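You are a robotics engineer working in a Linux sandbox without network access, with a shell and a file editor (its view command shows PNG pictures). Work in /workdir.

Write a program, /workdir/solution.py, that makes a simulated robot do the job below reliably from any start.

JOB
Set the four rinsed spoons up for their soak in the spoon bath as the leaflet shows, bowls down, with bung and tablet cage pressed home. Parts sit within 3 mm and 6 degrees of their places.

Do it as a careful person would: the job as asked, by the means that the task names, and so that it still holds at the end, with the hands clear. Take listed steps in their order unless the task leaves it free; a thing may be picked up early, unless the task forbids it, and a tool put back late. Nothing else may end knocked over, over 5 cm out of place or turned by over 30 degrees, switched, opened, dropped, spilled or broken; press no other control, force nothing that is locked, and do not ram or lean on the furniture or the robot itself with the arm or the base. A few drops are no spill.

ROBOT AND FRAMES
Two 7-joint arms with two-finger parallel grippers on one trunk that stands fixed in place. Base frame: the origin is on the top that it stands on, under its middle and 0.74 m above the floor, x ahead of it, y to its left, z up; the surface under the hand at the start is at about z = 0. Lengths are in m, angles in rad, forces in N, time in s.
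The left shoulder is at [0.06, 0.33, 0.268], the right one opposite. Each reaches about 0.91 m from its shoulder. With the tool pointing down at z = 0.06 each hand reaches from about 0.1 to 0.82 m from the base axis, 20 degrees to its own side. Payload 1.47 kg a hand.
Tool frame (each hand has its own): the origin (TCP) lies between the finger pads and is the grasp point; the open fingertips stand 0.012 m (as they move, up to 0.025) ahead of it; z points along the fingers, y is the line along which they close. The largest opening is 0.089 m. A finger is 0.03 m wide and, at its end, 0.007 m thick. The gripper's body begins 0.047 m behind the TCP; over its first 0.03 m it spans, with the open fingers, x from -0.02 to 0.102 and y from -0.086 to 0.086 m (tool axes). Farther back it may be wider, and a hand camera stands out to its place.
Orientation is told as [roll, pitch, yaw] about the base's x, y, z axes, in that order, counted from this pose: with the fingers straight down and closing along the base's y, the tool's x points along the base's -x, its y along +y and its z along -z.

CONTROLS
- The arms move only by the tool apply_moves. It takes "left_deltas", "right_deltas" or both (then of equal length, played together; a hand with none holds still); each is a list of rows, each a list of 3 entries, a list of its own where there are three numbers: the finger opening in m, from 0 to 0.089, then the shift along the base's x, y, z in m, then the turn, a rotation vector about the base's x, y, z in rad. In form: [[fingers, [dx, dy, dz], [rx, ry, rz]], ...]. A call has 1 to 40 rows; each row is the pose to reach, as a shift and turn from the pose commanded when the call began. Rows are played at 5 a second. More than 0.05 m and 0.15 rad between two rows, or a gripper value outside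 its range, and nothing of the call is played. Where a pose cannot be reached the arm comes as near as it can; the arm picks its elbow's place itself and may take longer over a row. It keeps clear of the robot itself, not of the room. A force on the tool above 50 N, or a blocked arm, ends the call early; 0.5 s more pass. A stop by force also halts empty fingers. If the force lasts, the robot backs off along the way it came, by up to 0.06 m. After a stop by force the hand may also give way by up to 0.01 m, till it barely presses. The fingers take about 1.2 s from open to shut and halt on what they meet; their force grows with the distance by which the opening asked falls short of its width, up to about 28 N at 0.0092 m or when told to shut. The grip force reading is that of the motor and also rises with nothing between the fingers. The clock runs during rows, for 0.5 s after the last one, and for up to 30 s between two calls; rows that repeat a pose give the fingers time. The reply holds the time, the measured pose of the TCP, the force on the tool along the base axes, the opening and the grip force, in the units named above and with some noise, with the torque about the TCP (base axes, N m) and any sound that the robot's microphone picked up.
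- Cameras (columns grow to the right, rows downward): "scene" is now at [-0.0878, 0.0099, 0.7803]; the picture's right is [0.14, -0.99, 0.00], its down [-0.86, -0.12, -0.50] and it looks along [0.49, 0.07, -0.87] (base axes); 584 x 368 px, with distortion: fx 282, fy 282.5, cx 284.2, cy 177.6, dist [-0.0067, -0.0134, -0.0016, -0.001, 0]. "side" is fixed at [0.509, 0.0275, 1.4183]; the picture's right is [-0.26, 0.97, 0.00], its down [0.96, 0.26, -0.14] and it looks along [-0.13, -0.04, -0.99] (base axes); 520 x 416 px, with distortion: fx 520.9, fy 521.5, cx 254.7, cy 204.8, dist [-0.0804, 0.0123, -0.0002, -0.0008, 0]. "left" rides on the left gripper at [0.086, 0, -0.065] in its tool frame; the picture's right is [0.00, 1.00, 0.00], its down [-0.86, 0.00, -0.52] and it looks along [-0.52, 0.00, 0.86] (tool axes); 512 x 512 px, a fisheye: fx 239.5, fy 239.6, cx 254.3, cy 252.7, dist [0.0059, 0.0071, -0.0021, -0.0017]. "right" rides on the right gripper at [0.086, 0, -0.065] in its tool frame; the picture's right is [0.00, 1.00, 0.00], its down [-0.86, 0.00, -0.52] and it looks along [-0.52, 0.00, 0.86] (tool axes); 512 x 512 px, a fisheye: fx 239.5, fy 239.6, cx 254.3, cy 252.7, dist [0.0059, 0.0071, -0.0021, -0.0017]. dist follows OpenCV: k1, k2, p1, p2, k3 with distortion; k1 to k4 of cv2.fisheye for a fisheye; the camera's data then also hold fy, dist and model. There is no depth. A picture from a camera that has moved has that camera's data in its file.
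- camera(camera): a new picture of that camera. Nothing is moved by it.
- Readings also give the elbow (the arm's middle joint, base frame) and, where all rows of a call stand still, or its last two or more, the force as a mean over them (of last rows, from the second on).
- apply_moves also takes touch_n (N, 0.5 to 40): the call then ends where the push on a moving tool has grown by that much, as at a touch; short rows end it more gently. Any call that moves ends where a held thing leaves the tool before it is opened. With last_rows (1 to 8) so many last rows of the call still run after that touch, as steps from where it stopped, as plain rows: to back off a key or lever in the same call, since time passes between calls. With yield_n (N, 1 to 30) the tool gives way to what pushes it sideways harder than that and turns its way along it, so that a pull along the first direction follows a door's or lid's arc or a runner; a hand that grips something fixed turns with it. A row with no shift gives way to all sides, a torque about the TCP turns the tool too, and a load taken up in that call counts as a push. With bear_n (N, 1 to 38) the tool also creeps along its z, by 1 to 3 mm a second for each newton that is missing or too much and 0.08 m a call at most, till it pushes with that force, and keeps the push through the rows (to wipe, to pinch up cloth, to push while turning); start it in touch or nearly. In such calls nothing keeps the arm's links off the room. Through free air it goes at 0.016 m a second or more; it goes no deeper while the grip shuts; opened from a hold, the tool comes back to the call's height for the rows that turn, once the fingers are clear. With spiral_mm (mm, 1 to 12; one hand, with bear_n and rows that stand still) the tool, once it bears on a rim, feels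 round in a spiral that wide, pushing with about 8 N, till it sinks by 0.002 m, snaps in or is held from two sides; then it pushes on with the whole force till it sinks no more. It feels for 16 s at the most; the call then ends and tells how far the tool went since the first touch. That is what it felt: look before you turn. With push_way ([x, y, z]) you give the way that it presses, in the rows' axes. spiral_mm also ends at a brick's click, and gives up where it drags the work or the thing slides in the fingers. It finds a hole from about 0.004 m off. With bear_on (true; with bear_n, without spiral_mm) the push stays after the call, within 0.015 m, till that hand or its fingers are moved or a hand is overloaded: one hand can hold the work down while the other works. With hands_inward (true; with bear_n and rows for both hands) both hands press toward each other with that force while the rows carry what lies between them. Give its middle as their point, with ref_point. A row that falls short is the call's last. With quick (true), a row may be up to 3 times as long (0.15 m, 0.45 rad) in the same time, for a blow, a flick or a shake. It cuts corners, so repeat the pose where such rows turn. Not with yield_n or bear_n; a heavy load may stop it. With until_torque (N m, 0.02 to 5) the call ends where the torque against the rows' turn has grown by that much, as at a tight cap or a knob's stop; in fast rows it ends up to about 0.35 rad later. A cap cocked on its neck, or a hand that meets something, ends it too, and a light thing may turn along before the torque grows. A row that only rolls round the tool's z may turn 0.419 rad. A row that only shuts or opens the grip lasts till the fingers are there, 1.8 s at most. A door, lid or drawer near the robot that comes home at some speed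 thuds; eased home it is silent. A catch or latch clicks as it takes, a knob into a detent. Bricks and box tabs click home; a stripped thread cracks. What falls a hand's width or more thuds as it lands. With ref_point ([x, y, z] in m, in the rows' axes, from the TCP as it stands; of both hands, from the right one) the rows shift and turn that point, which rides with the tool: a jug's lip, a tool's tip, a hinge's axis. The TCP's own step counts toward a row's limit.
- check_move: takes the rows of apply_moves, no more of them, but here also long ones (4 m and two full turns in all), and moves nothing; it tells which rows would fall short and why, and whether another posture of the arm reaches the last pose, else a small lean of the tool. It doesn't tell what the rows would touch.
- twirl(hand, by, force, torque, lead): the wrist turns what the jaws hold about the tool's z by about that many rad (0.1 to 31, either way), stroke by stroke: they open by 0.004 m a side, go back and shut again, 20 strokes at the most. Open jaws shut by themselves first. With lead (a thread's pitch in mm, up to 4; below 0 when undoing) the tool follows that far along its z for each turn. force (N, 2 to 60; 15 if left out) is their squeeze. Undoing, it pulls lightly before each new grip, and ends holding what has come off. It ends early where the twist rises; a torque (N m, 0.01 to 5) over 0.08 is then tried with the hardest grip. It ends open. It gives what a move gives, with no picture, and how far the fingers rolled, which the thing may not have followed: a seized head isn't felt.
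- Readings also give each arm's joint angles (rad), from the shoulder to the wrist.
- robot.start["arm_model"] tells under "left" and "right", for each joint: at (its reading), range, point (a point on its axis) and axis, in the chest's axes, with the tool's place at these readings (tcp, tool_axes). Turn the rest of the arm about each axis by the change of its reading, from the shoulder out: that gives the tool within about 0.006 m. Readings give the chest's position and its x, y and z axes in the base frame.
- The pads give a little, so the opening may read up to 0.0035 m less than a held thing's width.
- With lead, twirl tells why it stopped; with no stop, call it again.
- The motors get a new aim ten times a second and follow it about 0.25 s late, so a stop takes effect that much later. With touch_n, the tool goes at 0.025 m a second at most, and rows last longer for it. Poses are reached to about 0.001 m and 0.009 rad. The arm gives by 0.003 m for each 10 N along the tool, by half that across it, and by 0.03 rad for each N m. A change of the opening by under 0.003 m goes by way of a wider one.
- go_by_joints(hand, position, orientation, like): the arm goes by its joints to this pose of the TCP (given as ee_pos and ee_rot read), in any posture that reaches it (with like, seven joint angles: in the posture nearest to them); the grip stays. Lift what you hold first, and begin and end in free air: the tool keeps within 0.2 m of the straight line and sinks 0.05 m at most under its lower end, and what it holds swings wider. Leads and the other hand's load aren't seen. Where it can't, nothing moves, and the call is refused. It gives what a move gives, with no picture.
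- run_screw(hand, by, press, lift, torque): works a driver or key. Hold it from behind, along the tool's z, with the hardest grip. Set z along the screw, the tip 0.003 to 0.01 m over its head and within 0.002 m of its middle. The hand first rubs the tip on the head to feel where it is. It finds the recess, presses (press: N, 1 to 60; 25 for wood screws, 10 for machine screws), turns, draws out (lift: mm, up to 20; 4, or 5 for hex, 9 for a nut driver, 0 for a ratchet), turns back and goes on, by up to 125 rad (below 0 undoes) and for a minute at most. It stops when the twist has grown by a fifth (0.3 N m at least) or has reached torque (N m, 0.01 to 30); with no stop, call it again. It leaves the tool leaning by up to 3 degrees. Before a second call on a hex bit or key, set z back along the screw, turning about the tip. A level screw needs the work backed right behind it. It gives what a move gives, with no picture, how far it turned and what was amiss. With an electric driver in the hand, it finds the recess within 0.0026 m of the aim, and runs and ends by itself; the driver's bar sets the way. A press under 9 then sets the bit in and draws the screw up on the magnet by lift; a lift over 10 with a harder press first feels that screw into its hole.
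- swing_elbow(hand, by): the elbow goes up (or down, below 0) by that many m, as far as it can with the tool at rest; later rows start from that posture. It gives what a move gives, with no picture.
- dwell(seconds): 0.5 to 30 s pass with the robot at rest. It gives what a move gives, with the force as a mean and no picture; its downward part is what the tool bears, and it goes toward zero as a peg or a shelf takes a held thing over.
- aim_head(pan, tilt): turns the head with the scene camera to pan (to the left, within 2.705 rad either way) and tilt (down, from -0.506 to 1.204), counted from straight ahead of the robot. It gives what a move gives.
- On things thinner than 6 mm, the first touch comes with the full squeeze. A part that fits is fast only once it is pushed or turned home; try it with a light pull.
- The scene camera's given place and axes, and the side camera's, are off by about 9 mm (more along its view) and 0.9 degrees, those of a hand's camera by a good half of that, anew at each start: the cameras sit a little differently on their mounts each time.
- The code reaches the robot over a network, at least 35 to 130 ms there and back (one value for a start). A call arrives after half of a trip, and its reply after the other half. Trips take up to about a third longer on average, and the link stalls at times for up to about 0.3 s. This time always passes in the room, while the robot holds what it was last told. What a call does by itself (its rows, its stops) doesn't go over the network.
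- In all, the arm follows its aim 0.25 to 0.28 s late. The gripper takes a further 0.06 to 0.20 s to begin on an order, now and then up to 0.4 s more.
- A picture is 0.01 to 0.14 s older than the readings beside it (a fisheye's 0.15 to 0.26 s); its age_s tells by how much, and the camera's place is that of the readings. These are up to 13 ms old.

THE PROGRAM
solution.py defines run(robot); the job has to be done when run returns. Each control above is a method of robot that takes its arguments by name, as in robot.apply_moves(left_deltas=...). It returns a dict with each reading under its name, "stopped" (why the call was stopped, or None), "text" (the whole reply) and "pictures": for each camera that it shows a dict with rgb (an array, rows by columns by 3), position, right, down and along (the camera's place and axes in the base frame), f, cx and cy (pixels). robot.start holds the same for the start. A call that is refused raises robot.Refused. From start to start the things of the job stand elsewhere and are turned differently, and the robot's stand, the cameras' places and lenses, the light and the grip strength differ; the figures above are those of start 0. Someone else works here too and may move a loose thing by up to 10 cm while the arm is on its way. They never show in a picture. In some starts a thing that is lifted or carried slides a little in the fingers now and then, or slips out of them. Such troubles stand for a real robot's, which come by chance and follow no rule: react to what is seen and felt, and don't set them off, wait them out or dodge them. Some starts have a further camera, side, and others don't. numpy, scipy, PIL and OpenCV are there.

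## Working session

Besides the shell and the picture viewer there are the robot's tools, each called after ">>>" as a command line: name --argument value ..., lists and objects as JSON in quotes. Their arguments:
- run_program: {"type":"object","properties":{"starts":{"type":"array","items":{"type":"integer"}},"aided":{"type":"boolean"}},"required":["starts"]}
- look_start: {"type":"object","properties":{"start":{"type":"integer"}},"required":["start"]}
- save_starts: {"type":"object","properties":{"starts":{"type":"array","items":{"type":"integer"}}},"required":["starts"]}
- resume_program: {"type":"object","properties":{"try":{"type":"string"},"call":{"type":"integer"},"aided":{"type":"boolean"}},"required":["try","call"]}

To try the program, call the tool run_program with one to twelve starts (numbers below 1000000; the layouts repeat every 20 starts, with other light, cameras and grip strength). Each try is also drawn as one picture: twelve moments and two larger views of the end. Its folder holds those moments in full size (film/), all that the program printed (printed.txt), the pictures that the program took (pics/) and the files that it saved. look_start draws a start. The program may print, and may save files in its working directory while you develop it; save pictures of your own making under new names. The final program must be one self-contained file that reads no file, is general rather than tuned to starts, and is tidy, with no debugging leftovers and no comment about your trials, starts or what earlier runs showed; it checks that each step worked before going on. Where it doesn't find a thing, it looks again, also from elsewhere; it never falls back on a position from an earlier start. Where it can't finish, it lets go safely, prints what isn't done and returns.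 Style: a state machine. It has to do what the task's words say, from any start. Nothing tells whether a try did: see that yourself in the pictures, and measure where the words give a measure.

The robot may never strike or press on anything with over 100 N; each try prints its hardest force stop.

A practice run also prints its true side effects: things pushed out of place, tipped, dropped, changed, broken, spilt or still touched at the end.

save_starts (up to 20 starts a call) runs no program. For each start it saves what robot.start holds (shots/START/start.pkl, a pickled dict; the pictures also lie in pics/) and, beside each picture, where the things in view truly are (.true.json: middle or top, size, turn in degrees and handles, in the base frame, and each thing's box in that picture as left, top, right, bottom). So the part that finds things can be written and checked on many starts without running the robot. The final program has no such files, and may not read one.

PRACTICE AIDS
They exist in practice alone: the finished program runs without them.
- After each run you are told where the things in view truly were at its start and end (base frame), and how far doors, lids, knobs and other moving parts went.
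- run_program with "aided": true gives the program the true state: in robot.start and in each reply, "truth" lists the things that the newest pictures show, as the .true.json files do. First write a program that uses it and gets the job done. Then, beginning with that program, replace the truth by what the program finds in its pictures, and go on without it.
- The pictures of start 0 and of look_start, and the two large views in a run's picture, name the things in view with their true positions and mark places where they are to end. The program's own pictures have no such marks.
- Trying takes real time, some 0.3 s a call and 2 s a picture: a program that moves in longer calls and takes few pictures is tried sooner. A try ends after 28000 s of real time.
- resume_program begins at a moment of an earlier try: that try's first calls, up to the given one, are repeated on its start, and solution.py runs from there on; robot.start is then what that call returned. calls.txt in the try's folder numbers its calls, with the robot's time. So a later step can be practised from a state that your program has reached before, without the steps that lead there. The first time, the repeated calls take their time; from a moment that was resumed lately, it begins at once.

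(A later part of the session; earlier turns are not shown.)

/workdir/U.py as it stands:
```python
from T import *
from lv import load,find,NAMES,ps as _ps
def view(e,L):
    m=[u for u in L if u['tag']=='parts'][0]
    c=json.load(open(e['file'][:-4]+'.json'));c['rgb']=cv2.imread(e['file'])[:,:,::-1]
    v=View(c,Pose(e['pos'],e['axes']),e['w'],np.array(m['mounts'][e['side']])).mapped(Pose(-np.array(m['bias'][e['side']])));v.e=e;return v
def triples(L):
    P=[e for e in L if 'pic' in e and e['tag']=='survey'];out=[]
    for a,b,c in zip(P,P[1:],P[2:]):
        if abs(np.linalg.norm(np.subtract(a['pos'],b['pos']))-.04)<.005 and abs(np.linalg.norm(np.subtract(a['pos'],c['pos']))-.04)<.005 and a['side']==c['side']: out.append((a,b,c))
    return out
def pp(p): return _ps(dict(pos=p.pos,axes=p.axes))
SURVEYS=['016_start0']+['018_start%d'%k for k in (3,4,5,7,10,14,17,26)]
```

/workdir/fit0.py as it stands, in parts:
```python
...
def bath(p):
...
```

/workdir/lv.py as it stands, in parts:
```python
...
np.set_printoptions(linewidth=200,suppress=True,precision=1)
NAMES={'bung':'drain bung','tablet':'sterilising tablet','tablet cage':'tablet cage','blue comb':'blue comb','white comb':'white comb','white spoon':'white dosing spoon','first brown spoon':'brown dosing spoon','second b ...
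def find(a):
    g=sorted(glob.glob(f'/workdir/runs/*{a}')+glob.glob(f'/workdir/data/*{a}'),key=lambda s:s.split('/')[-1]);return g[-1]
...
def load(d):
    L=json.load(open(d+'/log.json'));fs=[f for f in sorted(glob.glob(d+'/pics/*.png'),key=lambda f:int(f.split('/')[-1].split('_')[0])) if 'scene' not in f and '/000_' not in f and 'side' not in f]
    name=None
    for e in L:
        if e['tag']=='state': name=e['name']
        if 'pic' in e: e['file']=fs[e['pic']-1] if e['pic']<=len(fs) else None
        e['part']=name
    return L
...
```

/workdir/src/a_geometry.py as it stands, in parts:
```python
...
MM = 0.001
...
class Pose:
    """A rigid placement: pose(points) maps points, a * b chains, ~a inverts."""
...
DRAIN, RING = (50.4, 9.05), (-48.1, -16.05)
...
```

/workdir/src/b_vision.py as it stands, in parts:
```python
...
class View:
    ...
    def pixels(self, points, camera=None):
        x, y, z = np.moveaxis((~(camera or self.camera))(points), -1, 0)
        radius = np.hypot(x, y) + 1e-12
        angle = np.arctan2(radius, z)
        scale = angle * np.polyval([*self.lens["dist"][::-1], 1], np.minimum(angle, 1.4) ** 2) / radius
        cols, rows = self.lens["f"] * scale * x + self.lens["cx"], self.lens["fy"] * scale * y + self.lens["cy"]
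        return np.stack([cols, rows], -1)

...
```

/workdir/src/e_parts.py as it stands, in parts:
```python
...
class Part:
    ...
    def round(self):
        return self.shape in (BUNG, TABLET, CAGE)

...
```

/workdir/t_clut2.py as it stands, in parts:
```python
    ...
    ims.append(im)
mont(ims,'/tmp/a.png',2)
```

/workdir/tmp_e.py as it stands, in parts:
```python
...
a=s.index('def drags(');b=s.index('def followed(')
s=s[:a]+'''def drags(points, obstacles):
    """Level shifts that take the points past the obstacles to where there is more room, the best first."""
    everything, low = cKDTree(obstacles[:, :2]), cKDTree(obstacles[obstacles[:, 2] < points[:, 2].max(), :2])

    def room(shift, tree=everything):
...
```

```bash
cd /workdir; cat > tmp_b.py <<'EOF'
from U import *
L=load(find('032_start119'));P=[e for e in L if 'pic' in e]
m=[u for u in L if u['tag']=='parts'][0];bath=Pose(**m['bath']);spot=bath([[RING[0]*MM,RING[1]*MM,.018]])
sel=[e for e in P if e['part'] in('tablet','tablet cage') and e['tag'] in('release','align')][2:]+P[-3:-1]
ims=[]
for e in sel:
    v=view(e,L);c=np.clip(v.pixels(spot)[0].round().astype(int),60,452)
    im=cv2.resize(enh(v.rgb[:,:,::-1])[c[1]-60:c[1]+60,c[0]-60:c[0]+60],(330,330),interpolation=cv2.INTER_CUBIC)
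    cv2.putText(im,f"{e['part']} {e['tag']}",(4,16),0,.5,(0,255,255),1);ims.append(im)
cv2.imwrite('/tmp/a.png',np.vstack([np.hstack(ims[:3]),np.hstack(ims[3:6])]))
EOF
python3 tmp_b.py; python3 lv.py 032_start127 168 400 | cut -c1-210 | awk '/ check /{c++; next} {if(c) print "   (" c " checks)"; c=0; print}' | head -120
```

```text
168 pic 42 l
   bath True [240.1  34.6  -0.3] y-82.9 t0.1
   refine tablet [218.9  80.8   5.8] y-37.9 t0.1 0.59
168 == choose tablet [218.9  80.8   5.8] y-37.9 t0.1
168 == reach tablet cage [136.3 208.4   0. ] y124.4 t0.0
169 apply l t224 [218.7  78.4 278.8] [0.0, 0.0, 1.46] w59.6 [-0.6  0.7  0.2]
170 go_by l t227 [300.7 499.2 359.9] [0.0, 0.0, 1.9] w59.6 [ 0.  -0.1  0.3]
   (90 checks)
   plan left [137.7 203.8  28.4] [-4.6  1.4 28.4] gap 3
   (1 checks)
262 apply l t246 [339.4 342.5 359.4] [0.0, 0.0, 1.9] w54.3 [ 0.6  0.6 -0.9]
263 apply l t248 [340.5 342.  218.2] [0.0, -0.21, 1.86] w54.3 [ 0.7 -0.7  0.2]
264 apply l t251 [150.2 164.1 219.7] [0.0, -0.2, 1.87] w54.3 [-0.4  0.2 -0.2]
265 apply l t252 [143.6 184.5 135.6] [0.0, -0.2, 1.87] w54.3 [ 0.1 -0.3  0.5]
267 pic 43 l
   refine tablet cage [137.4 208.2  -0.3] y124.4 t0.0 0.75
268 apply l t257 [141.2 194.9  76.1] [0.0, -0.2, 1.87] w54.3 [-0.7 -0.4 -0.3] {'touch_n': 5}
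270 pic 44 l
   refine tablet cage [137.3 208.2  -0.3] y124.5 t0.0 0.79
270 == grip tablet cage [137.3 208.2  -0.3] y124.5 t0.0
271 apply l t259 [141.8 195.2  71.3] [0.0, -0.2, 1.87] w54.3 [ 0.   0.7 -0.2]
272 apply l t263 [138.9 203.6  26.3] [-0.0, -0.2, 1.87] w54.3 [ 0.5  0.6 -0.1] {'touch_n': 4}
273 apply l t264 [138.4 203.8  27.4] [-0.0, -0.2, 1.87] w54.3 [ 0.5 -0.4 -0.2] {'touch_n': 4}
274 apply l t266 [138.6 204.6  27.6] [-0.0, -0.2, 1.87] w0.0 [-0.3 -0.1 -0.5]
275 apply l t267 [138.7 204.6  27.6] [-0.0, -0.2, 1.87] w0.0 [-0.5 -0.3 -0.3]
276 apply l t268 [138.9 204.6  27.8] [-0.0, -0.2, 1.87] w54.6 [ 0.8 -0.3 -0.4]
276 == withdraw tablet cage 
276 == retreat tablet cage 
277 apply l t270 [144.3 182.7 139.6] [-0.0, -0.2, 1.87] w54.6 [0.1 0.3 0. ]
277 == find tablet cage [137.3 208.2  -0.3] y124.5 t0.0
278 apply l t273 [151.9 159.4 279.2] [-0.0, -0.2, 1.87] w54.6 [0.8 0.6 0.4]
279 go_by l t277 [300.1 500.1 358.9] [0.0, 0.0, 1.9] w54.6 [ 0.3 -1.1 -0.8]
   (3 checks)
283 apply r t281 [250.5  99.6 219.8] [-0.0, 0.45, -0.58] w88.1 [0.  0.3 0.5]
284 apply r t282 [220.7 118.2 145.7] [-0.0, 0.44, -0.58] w88.1 [ 0.3 -0.6 -0.1]
286 pic 45 r
287 apply r t285 [273.4  86.5 144.4] [-0.0, 0.44, -0.58] w88.1 [-1.   0.   0.3]
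289 pic 46 r
290 apply r t287 [272.7 149.2 143.4] [-0.0, 0.44, -0.58] w88.1 [-0.3  0.  -0.4]
292 pic 47 r
   sight tablet cage | 1.24 [128.6 301.5  -0.6] y117.0 t0.0 | 0.63 [128.6 301.4  16.9] y139.8 t178.9 | 0.30 [130.7 298.5   8.2] y-139.9 t32.1
   (7 checks)
300 apply r t295 [321.2 115.3 281.3] [0.0, 0.45, -0.58] w88.1 [ 0.   0.1 -0.3]
301 go_by r t299 [200.7 258.7 280.3] [0.0, -0.0, 2.61] w88.1 [ 1.1  0.9 -0.9]
   (1 checks)
303 refused it found no way there; nothing moved
   (9 checks)
313 go_by r t301 [211.3 285.9 280.7] [0.0, -0.0, 2.95] w88.1 [ 0.  -0.1  0.2]
   (1 checks)
315 go_by r t302 [211.2 286.1 200.7] [0.0, -0.0, 2.95] w88.1 [ 0.4  0.1 -0.3]
   (4 checks)
320 apply r t304 [212.4 285.3 279.8] [0.0, -0.0, 2.95] w88.1 [-0.5  0.6 -0.3]
321 go_by r t308 [ 299.8 -500.6  360.3] [0.0, 0.0, -1.9] w88.1 [-0.4  0.1 -0.1]
   (2 checks)
324 apply l t311 [200.3 257.  219.9] [0.0, -0.0, 2.61] w88.7 [-0.2  0.2  0.6]
325 apply l t312 [201.3 259.1 144.4] [-0.0, -0.0, 2.61] w88.5 [-0.8  0.9 -0.2]
327 pic 48 l
   sight tablet cage | 1.07 [128.1 302.7  -2.1] y117.1 t0.0 | 0.50 [128.  302.7  15. ] y139.3 t177.9 | 0.23 [129.7 300.5   5.7] y-140.5 t32.2
327 == choose tablet cage [128.1 302.7   0. ] y117.1 t0.0
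327 == reach tablet cage [128.1 302.7   0. ] y117.1 t0.0
328 apply l t319 [201.5 257.9 279.4] [-0.0, -0.0, 2.61] w88.6 [-0.3  0.7 -0.1]
329 go_by l t321 [299.7 500.1 358.9] [0.0, 0.0, 1.9] w88.6 [ 0.1 -0.5  1.1]
   (8 checks)
   plan right [146.2 295.4  29.7] [-14.7 -12.8  29.7] gap -6
   plan {'none': True}
   (1 checks)
339 apply r t330 [217.8 268.5 220.1] [0.0, -0.38, 2.76] w54.5 [ 0.1  0.7 -0.3]
340 apply r t331 [185.4 280.5 133. ] [0.0, -0.38, 2.75] w54.5 [0.7 0.8 0.1]
342 pic 49 r
   refine tablet cage [129.4 301.   -0.5] y118.6 t0.0 0.76
343 apply r t335 [163.8 286.5  77.3] [0.0, -0.38, 2.75] w54.5 [-0.5 -0.5 -0.2] {'touch_n': 5}
345 pic 50 r
   refine tablet cage [129.  301.1  -0.6] y119.9 t0.0 0.80
345 == grip tablet cage [129.  301.1  -0.6] y119.9 t0.0
346 apply r t337 [162.6 287.9  72.4] [0.0, -0.38, 2.75] w54.5 [-0.5  0.8  0. ]
347 apply r t340 [154.6 291.2  51.2] [0.0, -0.38, 2.75] w54.5 [0.6 0.2 0.1] {'touch_n': 4} right hand out of reach, approached as far as the arm can: row 7 (row 7: the arm would mee
347 == retreat tablet cage 
348 apply r t342 [188.4 276.8 140.6] [-0.0, -0.38, 2.76] w54.5 [ 0.5 -0.4 -1. ]
348 == choose tablet cage [129.  301.1  -0.6] y119.9 t0.0
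348 == reach tablet cage [129.  301.1  -0.6] y119.9 t0.0
   (2 checks)
351 apply r t347 [232.5 259.1 279.8] [-0.0, -0.38, 2.76] w54.5 [0.3 0.2 0.9]
352 go_by r t351 [ 299.6 -500.   360.6] [0.0, 0.0, -1.9] w54.5 [ 0.1 -0.5  0.3]
   (3 checks)
   plan left [147.3 293.4  29.5] [-15.7 -12.   30.1] gap -5
   plan {'none': True}
   (1 checks)
357 apply l t355 [255.9 249.4 219.8] [-0.0, -0.56, 2.74] w54.8 [-0.5  1.4  0. ]
358 apply l t357 [200.9 273.4 122.7] [-0.0, -0.56, 2.74] w54.8 [ 0.5 -0.4  0. ]
360 pic 51 l
   refine tablet cage [128.4 302.9  -1. ] y119.9 t0.0 0.74
361 apply l t361 [170.3 284.6  70.8] [-0.0, -0.56, 2.74] w54.8 [0.3 0.8 1.2] {'touch_n': 5}
363 pic 52 l
   refine tablet cage [128.5 302.9  -0.6] y-64.8 t0.0 0.73
363 == grip tablet cage [128.5 302.9  -0.6] y-64.8 t0.0
364 apply l t363 [168.5 285.4  66.9] [-0.0, -0.56, 2.74] w54.8 [-0.4 -0.6 -1.2]
365 apply l t365 [156.8 290.5  47.1] [-0.0, -0.56, 2.75] w54.8 [-1.6  0.4 -0.3] {'touch_n': 4} left hand out of reach, approached as far as the arm can: row 8 (row 8: the arm would meet
365 == retreat tablet cage 
366 apply l t368 [210.1 269.7 139.3] [-0.0, -0.55, 2.75] w54.8 [-0.3  0.3  0.1]
366 == choose tablet cage [128.5 302.9  -0.6] y-64.8 t0.0
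366 == reach tablet cage [128.5 302.9  -0.6] y-64.8 t0.0
367 apply l t374 [279.6 240.6 280.8] [-0.0, -0.55, 2.75] w54.8 [-0.2 -0.6 -0.6]
368 go_by l t376 [300.  500.6 359.3] [0.0, -0.0, 1.9] w54.8 [-0.3  0.6 -0.2]
   (13 checks)
   plan right [149.5 287.3  27.8] [23.  12.3 28.4] gap -3
   plan {'none': True}
   (1 checks)
383 apply r t383 [314.7 163.6 360.4] [0.0, 0.9, -0.64] w54.5 [-0.3 -0.1 -0.3]
384 apply r t386 [218.7 235.1  95.7] [-0.01, 0.9, -0.64] w54.5 [0.1 0.4 2.5]
386 pic 53 r
   refine tablet cage [128.8 301.3  -0.7] y-61.9 t0.0 0.73
387 apply r t390 [181.2 263.4  60.4] [-0.01, 0.9, -0.65] w54.5 [-0.3  0.2 -1. ] {'touch_n': 5}
389 pic 54 r
   refine tablet cage [129.1 300.9  -0.3] y-61.9 t0.0 0.76
389 == grip tablet cage [129.1 300.9  -0.3] y-61.9 t0.0
390 apply r t392 [177.9 265.7  57.6] [-0.01, 0.9, -0.64] w54.5 [ 0.  -0.6  0.1]
391 apply r t395 [149.4 286.6  28.7] [-0.01, 0.9, -0.64] w54.5 [ 0.2 -0.1 -0.7] {'touch_n': 4}
392 apply r t395 [150.  285.3  29.3] [-0.0, 0.9, -0.64] w54.5 [0.5 0.6 1. ] {'touch_n': 4}
393 apply r t397 [150.2 285.2  29.4] [0.0, 0.9, -0.64] w33.2 [ 0.1 -0.1  0.1]
394 apply r t398 [150.2 285.2  29.4] [0.0, 0.9, -0.64] w33.2 [-0.5 -0.1  0.2]
```

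View /tmp/a.png

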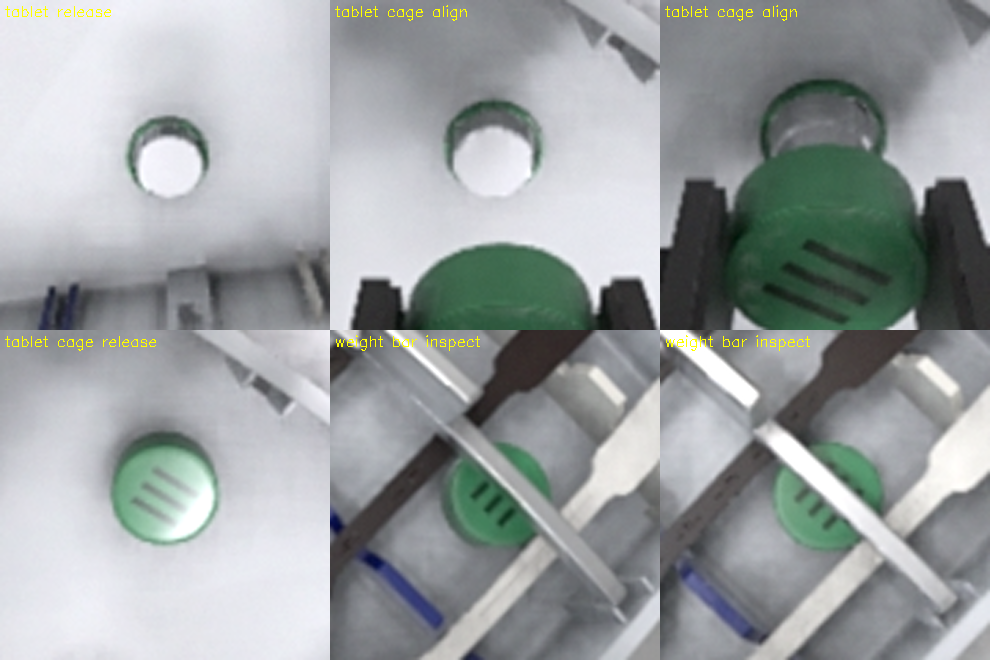

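```bash
cd /workdir; python3 lv.py 032_start127 394 670 | cut -c1-260 | awk '/ check /{c++; next} {if(c) print "   (" c " checks)"; c=0; print}' | grep -v " pic " | head -150
```

```text
394 apply r t398 [150.2 285.2  29.4] [0.0, 0.9, -0.64] w33.2 [-0.5 -0.1  0.2]
394 == carry tablet cage 
395 apply r t399 [178.6 264.4  64.3] [0.01, 0.9, -0.64] w0.1 [1.4 0.5 1.3] stopped in row 5 (right hand):
395 == put_back tablet cage 
395 == dropped tablet cage 
395 == find tablet cage [157.8 280.2  34.5] y-62.2 t0.4
   (2 checks)
398 apply r t401 [270.3 194.6 263.6] [0.01, 0.89, -0.64] w88.5 [-0.2  0.6  0.6]
399 apply r t403 [279.6 152.  263.8] [-0.0, 0.45, -0.57] w88.5 [ 1.   0.4 -0.1]
400 apply r t404 [229.7 182.2 144.6] [-0.0, 0.45, -0.57] w88.5 [ 0.  -0.1 -1.3]
403 apply r t407 [282.  151.6 143.5] [-0.0, 0.45, -0.57] w88.5 [-0.5 -0.2 -0.5]
406 apply r t409 [284.  212.6 143.1] [-0.0, 0.45, -0.57] w88.5 [ 0.   0.8 -0.2]
   sight tablet cage | 0.55 [126.  281.   17.4] y-42.1 t87.6 | 0.39 [114.2 268.1  18. ] y138.1 t92.9 | 0.14 [235.1 377.5  18.9] y140.5 t174.2
   (10 checks)
419 apply r t416 [332.9 180.2 282.1] [-0.0, 0.45, -0.57] w88.5 [-1.   0.  -0.1]
420 go_by r t420 [202.6 260.3 280.5] [0.0, 0.0, 2.96] w88.5 [-0.6  0.9 -0.4]
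   (1 checks)
422 refused it found no way there; nothing moved
   (4 checks)
   sight tablet cage | 0.55 [125.9 281.   17.2] y-42.2 t87.4 | 0.39 [114.2 268.2  18. ] y137.8 t92.8 | 0.15 [235.  376.9  19.7] y140.2 t173.3
426 == choose tablet cage [125.9 281.   18.2] y-42.2 t87.4
426 == inspect tablet cage 
   (2 checks)
429 apply r t424 [340.5 103.9 280.6] [0.0, 0.0, 2.96] w88.5 [1.  0.7 0.6]
430 apply r t427 [340.  104.9 220.8] [0.0, 0.44, -2.19] w88.5 [-0.2  0.3 -1.2]
431 apply r t429 [203.1 -76.7 219.8] [0.0, 0.45, -2.19] w88.5 [ 0.4 -0.1  0.7]
432 apply r t430 [226.7 -50.3 145.2] [0.0, 0.44, -2.19] w88.5 [-0.5 -0.4  0.8]
435 apply r t433 [281.4 -80.  145.5] [-0.0, 0.45, -2.19] w88.5 [-0.6  0.3 -0.3]
438 apply r t435 [278.3 -18.1 145.1] [0.0, 0.45, -2.19] w88.5 [-0.4  0.1 -0.4]
   bath True [239.3  33.5  -0.2] y-82.9 t0.0
   refine tablet [218.3  79.7   5.9] y-37.9 t0.0 0.62
440 == choose tablet cage [125.9 281.   18.2] y-42.2 t87.4
440 == reach tablet cage [125.9 281.   18.2] y-42.2 t87.4
   (2 checks)
   plan right [129.9 266.   26.4] [13.1  7.8  8.8] gap -4
   plan {'none': True}
   (1 checks)
444 apply r t439 [244.3 -67.4 343.5] [0.0, 0.46, -2.19] w35.9 [ 0.  -0.4  0.1]
445 apply r t443 [281.2 128.7 345. ] [0.01, 0.9, -0.73] w35.9 [-0.3  0.3 -0.9]
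446 apply r t445 [192.3 205.4  94.7] [-0.0, 0.9, -0.74] w35.9 [ 0.4 -0.1 -0.4]
   refine tablet cage [126.2 280.8  17.6] y-42.1 t87.4 0.65
449 apply r t449 [161.1 239.3  64.1] [0.01, 0.9, -0.73] w35.9 [ 0.1  0.5 -0.4] {'touch_n': 5} stopped in row 12 (right hand)
449 == retreat tablet cage 
450 apply r t452 [216.9 188.5 140.6] [0.01, 0.9, -0.73] w36.3 [-0.5  0.1 -0.2]
450 == choose tablet cage [126.2 280.8  17.6] y-42.1 t87.4
450 == reach tablet cage [126.2 280.8  17.6] y-42.1 t87.4
   (2 checks)
453 apply r t454 [304.  108.5 283.4] [0.01, 0.9, -0.73] w35.9 [-1.   0.  -0.4]
454 go_by r t458 [ 299.8 -500.3  361. ] [0.0, -0.0, -1.9] w35.9 [-0.5 -0.3 -0.5]
   (2 checks)
   plan left [130.4 265.6  26.4] [13.2  8.4  8.9] gap -4
   plan {'none': True}
   (1 checks)
458 apply l t464 [286.3 203.  343. ] [-0.0, 0.72, -0.21] w36.6 [ 0.2 -0.1 -0.9]
459 apply l t466 [281.7 128.6 338.6] [0.0, 0.9, -0.73] w36.6 [-0.2  0.4 -0.5]
460 apply l t468 [193.2 208.   92.4] [0.0, 0.9, -0.74] w36.6 [-0.4  0.9  0.1]
   refine tablet cage [126.1 281.   17.7] y-42.2 t87.6 0.56
463 apply l t472 [159.9 240.8  55.6] [-0.0, 0.9, -0.74] w36.6 [-0.2  0.5 -0.3] {'touch_n': 5}
   refine tablet cage [125.9 281.2  17.7] y-42.2 t86.7 0.52
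465 == grip tablet cage [125.9 281.2  17.7] y-42.2 t86.7
466 apply l t474 [156.9 242.4  53.3] [-0.0, 0.9, -0.74] w36.6 [-0.6  0.1  0. ]
467 apply l t477 [130.7 264.6  27.4] [-0.0, 0.9, -0.74] w36.6 [-0.3  0.   0.5] {'touch_n': 4}
468 apply l t478 [131.7 264.9  27. ] [0.0, 0.9, -0.74] w36.6 [ 0.6 -0.5 -0.6] {'touch_n': 4} stopped in row 1 (left hand): 
469 apply l t479 [131.6 264.9  27. ] [0.0, 0.9, -0.74] w36.6 [0.3 0.7 0.6]
470 apply l t480 [132.  264.5  27.5] [0.0, 0.9, -0.74] w16.8 [0.6 0.1 2.4]
471 apply l t481 [132.  264.5  27.5] [0.0, 0.9, -0.74] w16.8 [ 0.6 -0.7  2.4]
471 == offer tablet cage 
472 apply l t482 [132.6 263.3  28.6] [-0.0, 0.9, -0.74] w16.8 [-0.5 -0.6 -3.3] left hand out of reach, approached as far as the arm can: row 1 (row 1: the arm would meet
472 == put_back tablet cage 
473 apply l t483 [132.7 263.2  28.8] [-0.0, 0.9, -0.74] w16.8 [-2.  -1.3 -3.2] left hand out of reach, approached as far as the arm can: row 1 (row 1: the arm would meet
   (2 checks)
476 apply l t487 [132.6 263.1  28.9] [0.0, 0.9, -0.73] w16.8 [-2.3 -1.3 -2.4] left hand out of reach, approached as far as the arm can: row 1 (row 1: the arm would meet
   (2 checks)
479 apply l t488 [132.6 263.1  28.9] [0.0, 0.9, -0.73] w16.8 [-1.8 -1.8 -2.6] left hand out of reach, approached as far as the arm can: row 1 (row 1: the arm would meet
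   (2 checks)
482 apply l t490 [132.6 263.1  28.9] [0.0, 0.9, -0.73] w16.8 [-2.5 -0.7 -2.7] left hand out of reach, approached as far as the arm can: row 1 (row 1: the arm would meet
483 go_by l t493 [480.2 341.3 278.9] [-0.0, 0.9, 1.04] w16.8 [-0.1 -0.4 -0.2]
484 apply l t494 [519.2 341.2 279.8] [0.01, 0.9, 1.05] w16.8 [ 1.  -0.3 -1. ]
   (1 checks)
486 apply l t497 [459.6 241.3 111.2] [0.01, 0.9, 1.05] w16.8 [ 0.2 -0.5 -0.8]
487 apply l t500 [459.6 239.9  49.6] [0.01, 0.9, 1.06] w16.8 [-0.6 -0.6  0.2] {'touch_n': 4}
488 apply l t504 [460.1 240.7  27.5] [0.01, 0.9, 1.06] w16.8 [-0.5  0.5  0.5] {'touch_n': 3} stopped in row 15 (left hand):
489 apply l t505 [460.1 240.6  27.5] [0.01, 0.9, 1.06] w35.2 [-0.2 -0.9 -0.3]
490 apply l t509 [513.9 334.  140. ] [-0.0, 0.9, 1.05] w35.2 [ 1.  -0.1 -0.1]
490 == find tablet cage [444.9 231.3  17.7] y60.3 t87.0
491 apply l t511 [573.1 436.  280.3] [-0.0, 0.9, 1.05] w35.2 [ 0.1  0.1 -0.9]
492 apply l t512 [479.6 435.3 278.3] [-0.01, 0.9, 1.05] w35.2 [-0.5 -0.6  0.1]
493 go_by l t514 [299.6 499.7 359.5] [-0.0, 0.0, 1.9] w35.2 [ 0.1  0.1 -0.1]
   (2 checks)
496 apply r t520 [346.1 135.7 220.4] [-0.0, 0.45, -2.17] w88.3 [ 0.3  0.  -0.8]
497 apply r t521 [366.  167.2 144.1] [-0.0, 0.45, -2.17] w88.3 [0.  0.8 0.5]
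500 apply r t524 [417.3 136.6 144.3] [-0.0, 0.45, -2.17] w88.3 [ 0.  -0.5 -0.3]
503 apply r t526 [417.1 196.4 145.2] [0.0, 0.45, -2.17] w88.3 [ 1.2 -0.1 -0.6]
   sight tablet cage | 0.65 [459.7 223.5  18.7] y-120.1 t90.4 | 0.61 [444.7 232.2  18.7] y60.0 t90.1 | 0.19 [242.3 440.8  23.4] y179.9 t176.5
   (2 checks)
508 apply r t533 [407.1 182.1 186.2] [0.0, 0.45, -2.17] w88.3 [ 0.6 -0.9 -0.3]
509 apply r t540 [458.2 193.8 184.3] [0.0, 0.0, 1.75] w88.3 [-0.4 -0.1  0.1]
510 apply r t540 [457.3 192.4 108.5] [0.0, 0.0, 1.75] w88.3 [0.4 0.3 1.1]
511 apply r t542 [457.8 194.6 105.3] [0.0, 0.0, 1.75] w88.3 [ 0.5  0.6 -0.7]
514 apply r t544 [458.  194.  279.2] [-0.0, 0.0, 1.75] w88.3 [ 0.  -0.1 -0.1]
515 go_by r t550 [ 299.7 -499.4  360. ] [-0.0, -0.0, -1.9] w88.3 [ 0.3 -0.7 -0.5]
   (2 checks)
518 apply l t555 [501.3 296.7 218.9] [0.01, 0.0, -2.18] w88.8 [0.  0.4 0.1]
519 apply l t556 [501.2 297.7 103.1] [0.0, -0.0, -2.19] w88.8 [-0.7  0.3 -0.1]
   (7 checks)
529 apply l t560 [499.2 297.8 280.6] [0.01, -0.0, -2.18] w88.8 [0.1 0.2 0.1]
530 go_by l t565 [369.  214.7 279.5] [0.0, -0.0, 0.17] w88.8 [-0.1  0.1 -0.3]
   (1 checks)
532 apply l t567 [370.9 213.8 104.4] [-0.0, 0.0, 0.16] w88.8 [ 0.3 -0.6  1.4]
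   sight tablet cage | 0.59 [459.7 223.7  18.3] y-120.5 t90.0 | 0.56 [444.8 232.4  18.3] y59.9 t90.3 | 0.10 [450.1 228.3  24.4] y62.2 t130.2
534 == choose tablet cage [459.7 223.7  18.3] y-120.5 t90.0
534 == reach tablet cage [459.7 223.7  18.3] y-120.5 t90.0
535 apply l t573 [369.9 213.  277.4] [-0.0, 0.0, 0.16] w88.8 [-0.1 -0.4 -0.4]
536 go_by l t575 [299.6 500.5 359. ] [0.0, 0.0, 1.9] w88.8 [ 0.1 -0.2  0.6]
   (2 checks)
   plan right [446.9 231.3  33.2] [-0.  14.9 14.9] gap 12
   (1 checks)
540 apply r t580 [383.  268.3 220.9] [-0.0, -0.38, -0.53] w54.4 [ 0.6  0.7 -1. ]
541 apply r t581 [411.5 250.9 136.9] [0.0, -0.38, -0.53] w54.4 [-0.1 -0.1 -0.5]
   refine tablet cage [459.7 223.6  18. ] y-120.4 t90.1 0.69
544 apply r t586 [430.9 240.1  80.4] [0.0, -0.38, -0.52] w54.4 [ 0.   0.1 -0.7] {'touch_n': 5}
   refine tablet cage [459.6 223.4  18.2] y-120.4 t89.9 0.69
546 == grip tablet cage [459.6 223.4  18.2] y-120.4 t89.9
547 apply r t588 [431.6 238.9  76.4] [0.0, -0.38, -0.52] w54.4 [0.  0.  0.1]
548 apply r t591 [446.5 230.5  34.8] [0.0, -0.38, -0.52] w54.4 [-0.8  0.8 -0.8] {'touch_n': 4}
549 apply r t592 [446.3 231.1  33.4] [0.0, -0.38, -0.53] w54.4 [-0.7  0.1 -0.4] {'touch_n': 4}
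550 apply r t594 [446.3 231.1  33.5] [0.0, -0.38, -0.53] w36.2 [ 0.  -0.7  0.7]
551 apply r t594 [446.4 231.1  33.5] [0.0, -0.38, -0.53] w36.2 [ 0.  -0.2  0.6]
551 == offer tablet cage 
552 apply r t596 [417.4 249.2 119.1] [-0.0, -0.38, -0.53] w36.2 [-0.2 -0.1 -0.8]
552 == put_back tablet cage 
553 apply r t597 [417.5 248.9 118.8] [-0.0, -0.38, -0.53] w36.2 [-0.3  0.4 -0.3]
   (3 checks)
557 apply r t603 [382.5 266.6 252.3] [0.0, -0.38, -0.53] w36.2 [-0.4  0.1 -0.3] right hand out of reach, approached as far as the arm can: row 6 (row 6: the arm is stretc
558 refused it found no way there; nothing moved
559 refused it found no way there; nothing moved
   (4 checks)
564 refused it found no way there; nothing moved
565 refused it found no way there; nothing moved
   (7 checks)
573 refused it found no way there; nothing moved
574 refused it found no way there; nothing moved
   (4 checks)
579 refused it found no way there; nothing moved
580 refused it found no way there; nothing moved
   (5 checks)
586 refused it found no way there; nothing moved
587 refused it found no way there; nothing moved
   (4 checks)
592 refused it found no way there; nothing moved
```

View /workdir/runs/032_start127/film.png

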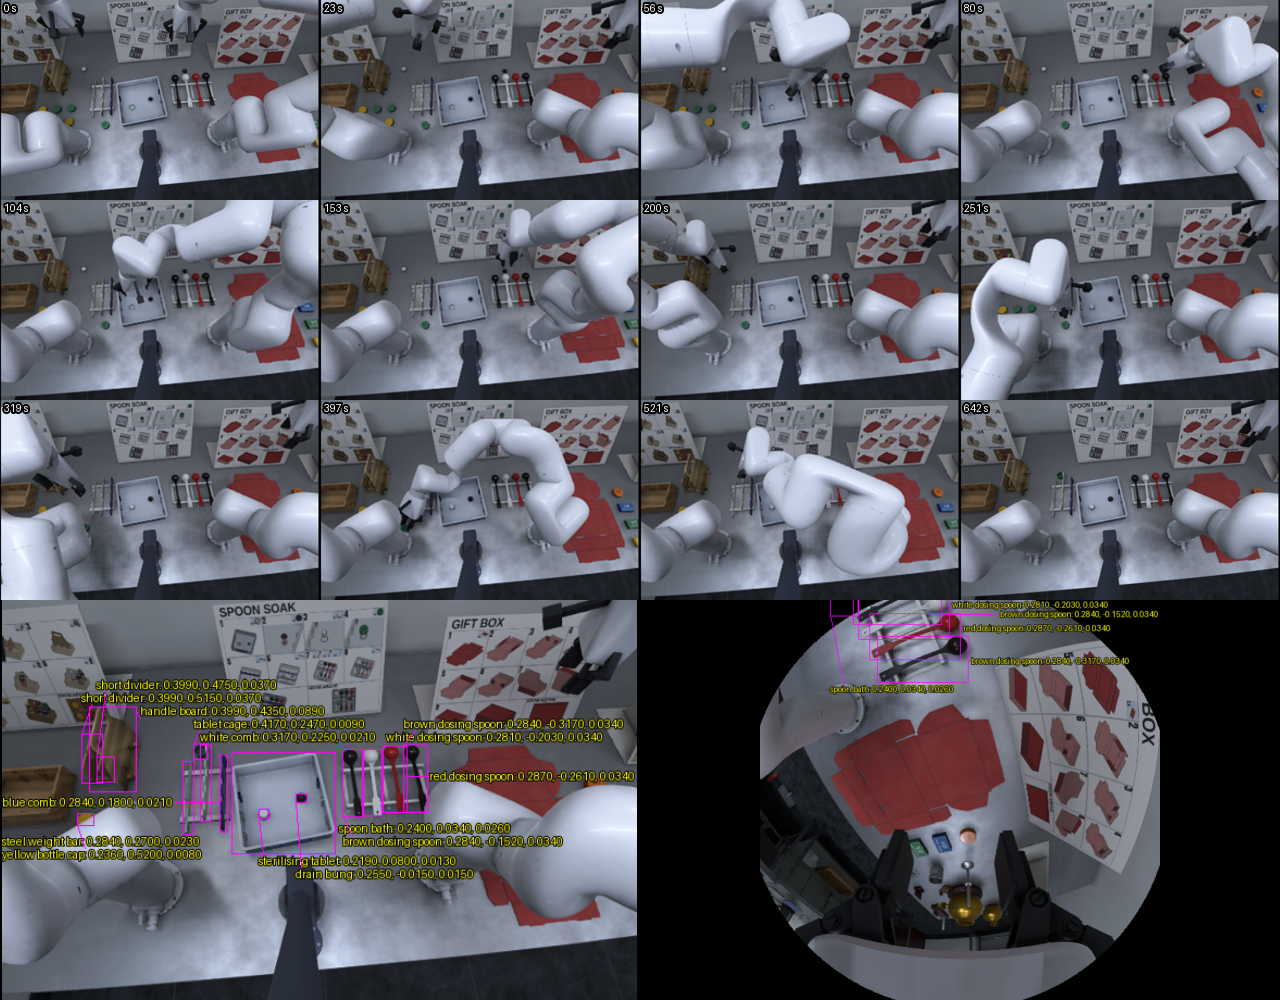

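```bash
cd /workdir; ls; wc -l src/*; cat build.sh
```

```text
K.py
S.py
T.py
U.py
W.py
__pycache__
ba.py
before_wrap.py
build.sh
cal.pkl
dat.py
data
detail.py
ed.py
fake.py
fit0.py
fs.py
geo.py
lib0.py
lv.py
mont.py
old4
old5
old6
old7
old8
old9
pics
q.py
runs
seq.py
shots
showlog.py
solution.py
src
start0
t_bar.py
t_cage.py
t_cal.py
t_cal2.py
t_chance.py
t_clut.py
t_clut2.py
t_col.py
t_dome.py
t_err.py
t_fall.py
t_fall2.py
t_feel.py
t_fit.py
t_hand.py
t_home.py
t_ik.py
t_look.py
t_lost.py
t_names.py
t_q.py
t_rack.py
t_rank.py
t_refind.py
t_rel.py
t_rel2.py
t_rel3.py
t_same.py
t_same2.py
t_search.py
t_shape.py
t_show.py
t_slide.py
t_st.py
t_tight.py
tmp_a.py
tmp_b.py
tmp_e.py
tmp_place.py
tmp_probe.py
tmp_resume.py
   198 src/a_geometry.py
   142 src/b_vision.py
   191 src/c_search.py
   190 src/d_arm.py
    83 src/dbg.py
   158 src/e_parts.py
   253 src/f_plan.py
   225 src/g_table.py
   506 src/h_job.py
  1946 total
#!/bin/bash
cd /workdir
if [ "$1" = final ]; then cat src/[a-z]_*.py > solution.py; else cat src/[a-z]_*.py src/dbg.py > solution.py; echo "$1" >> solution.py; fi
python3 -c "import solution" && wc -l solution.py
```

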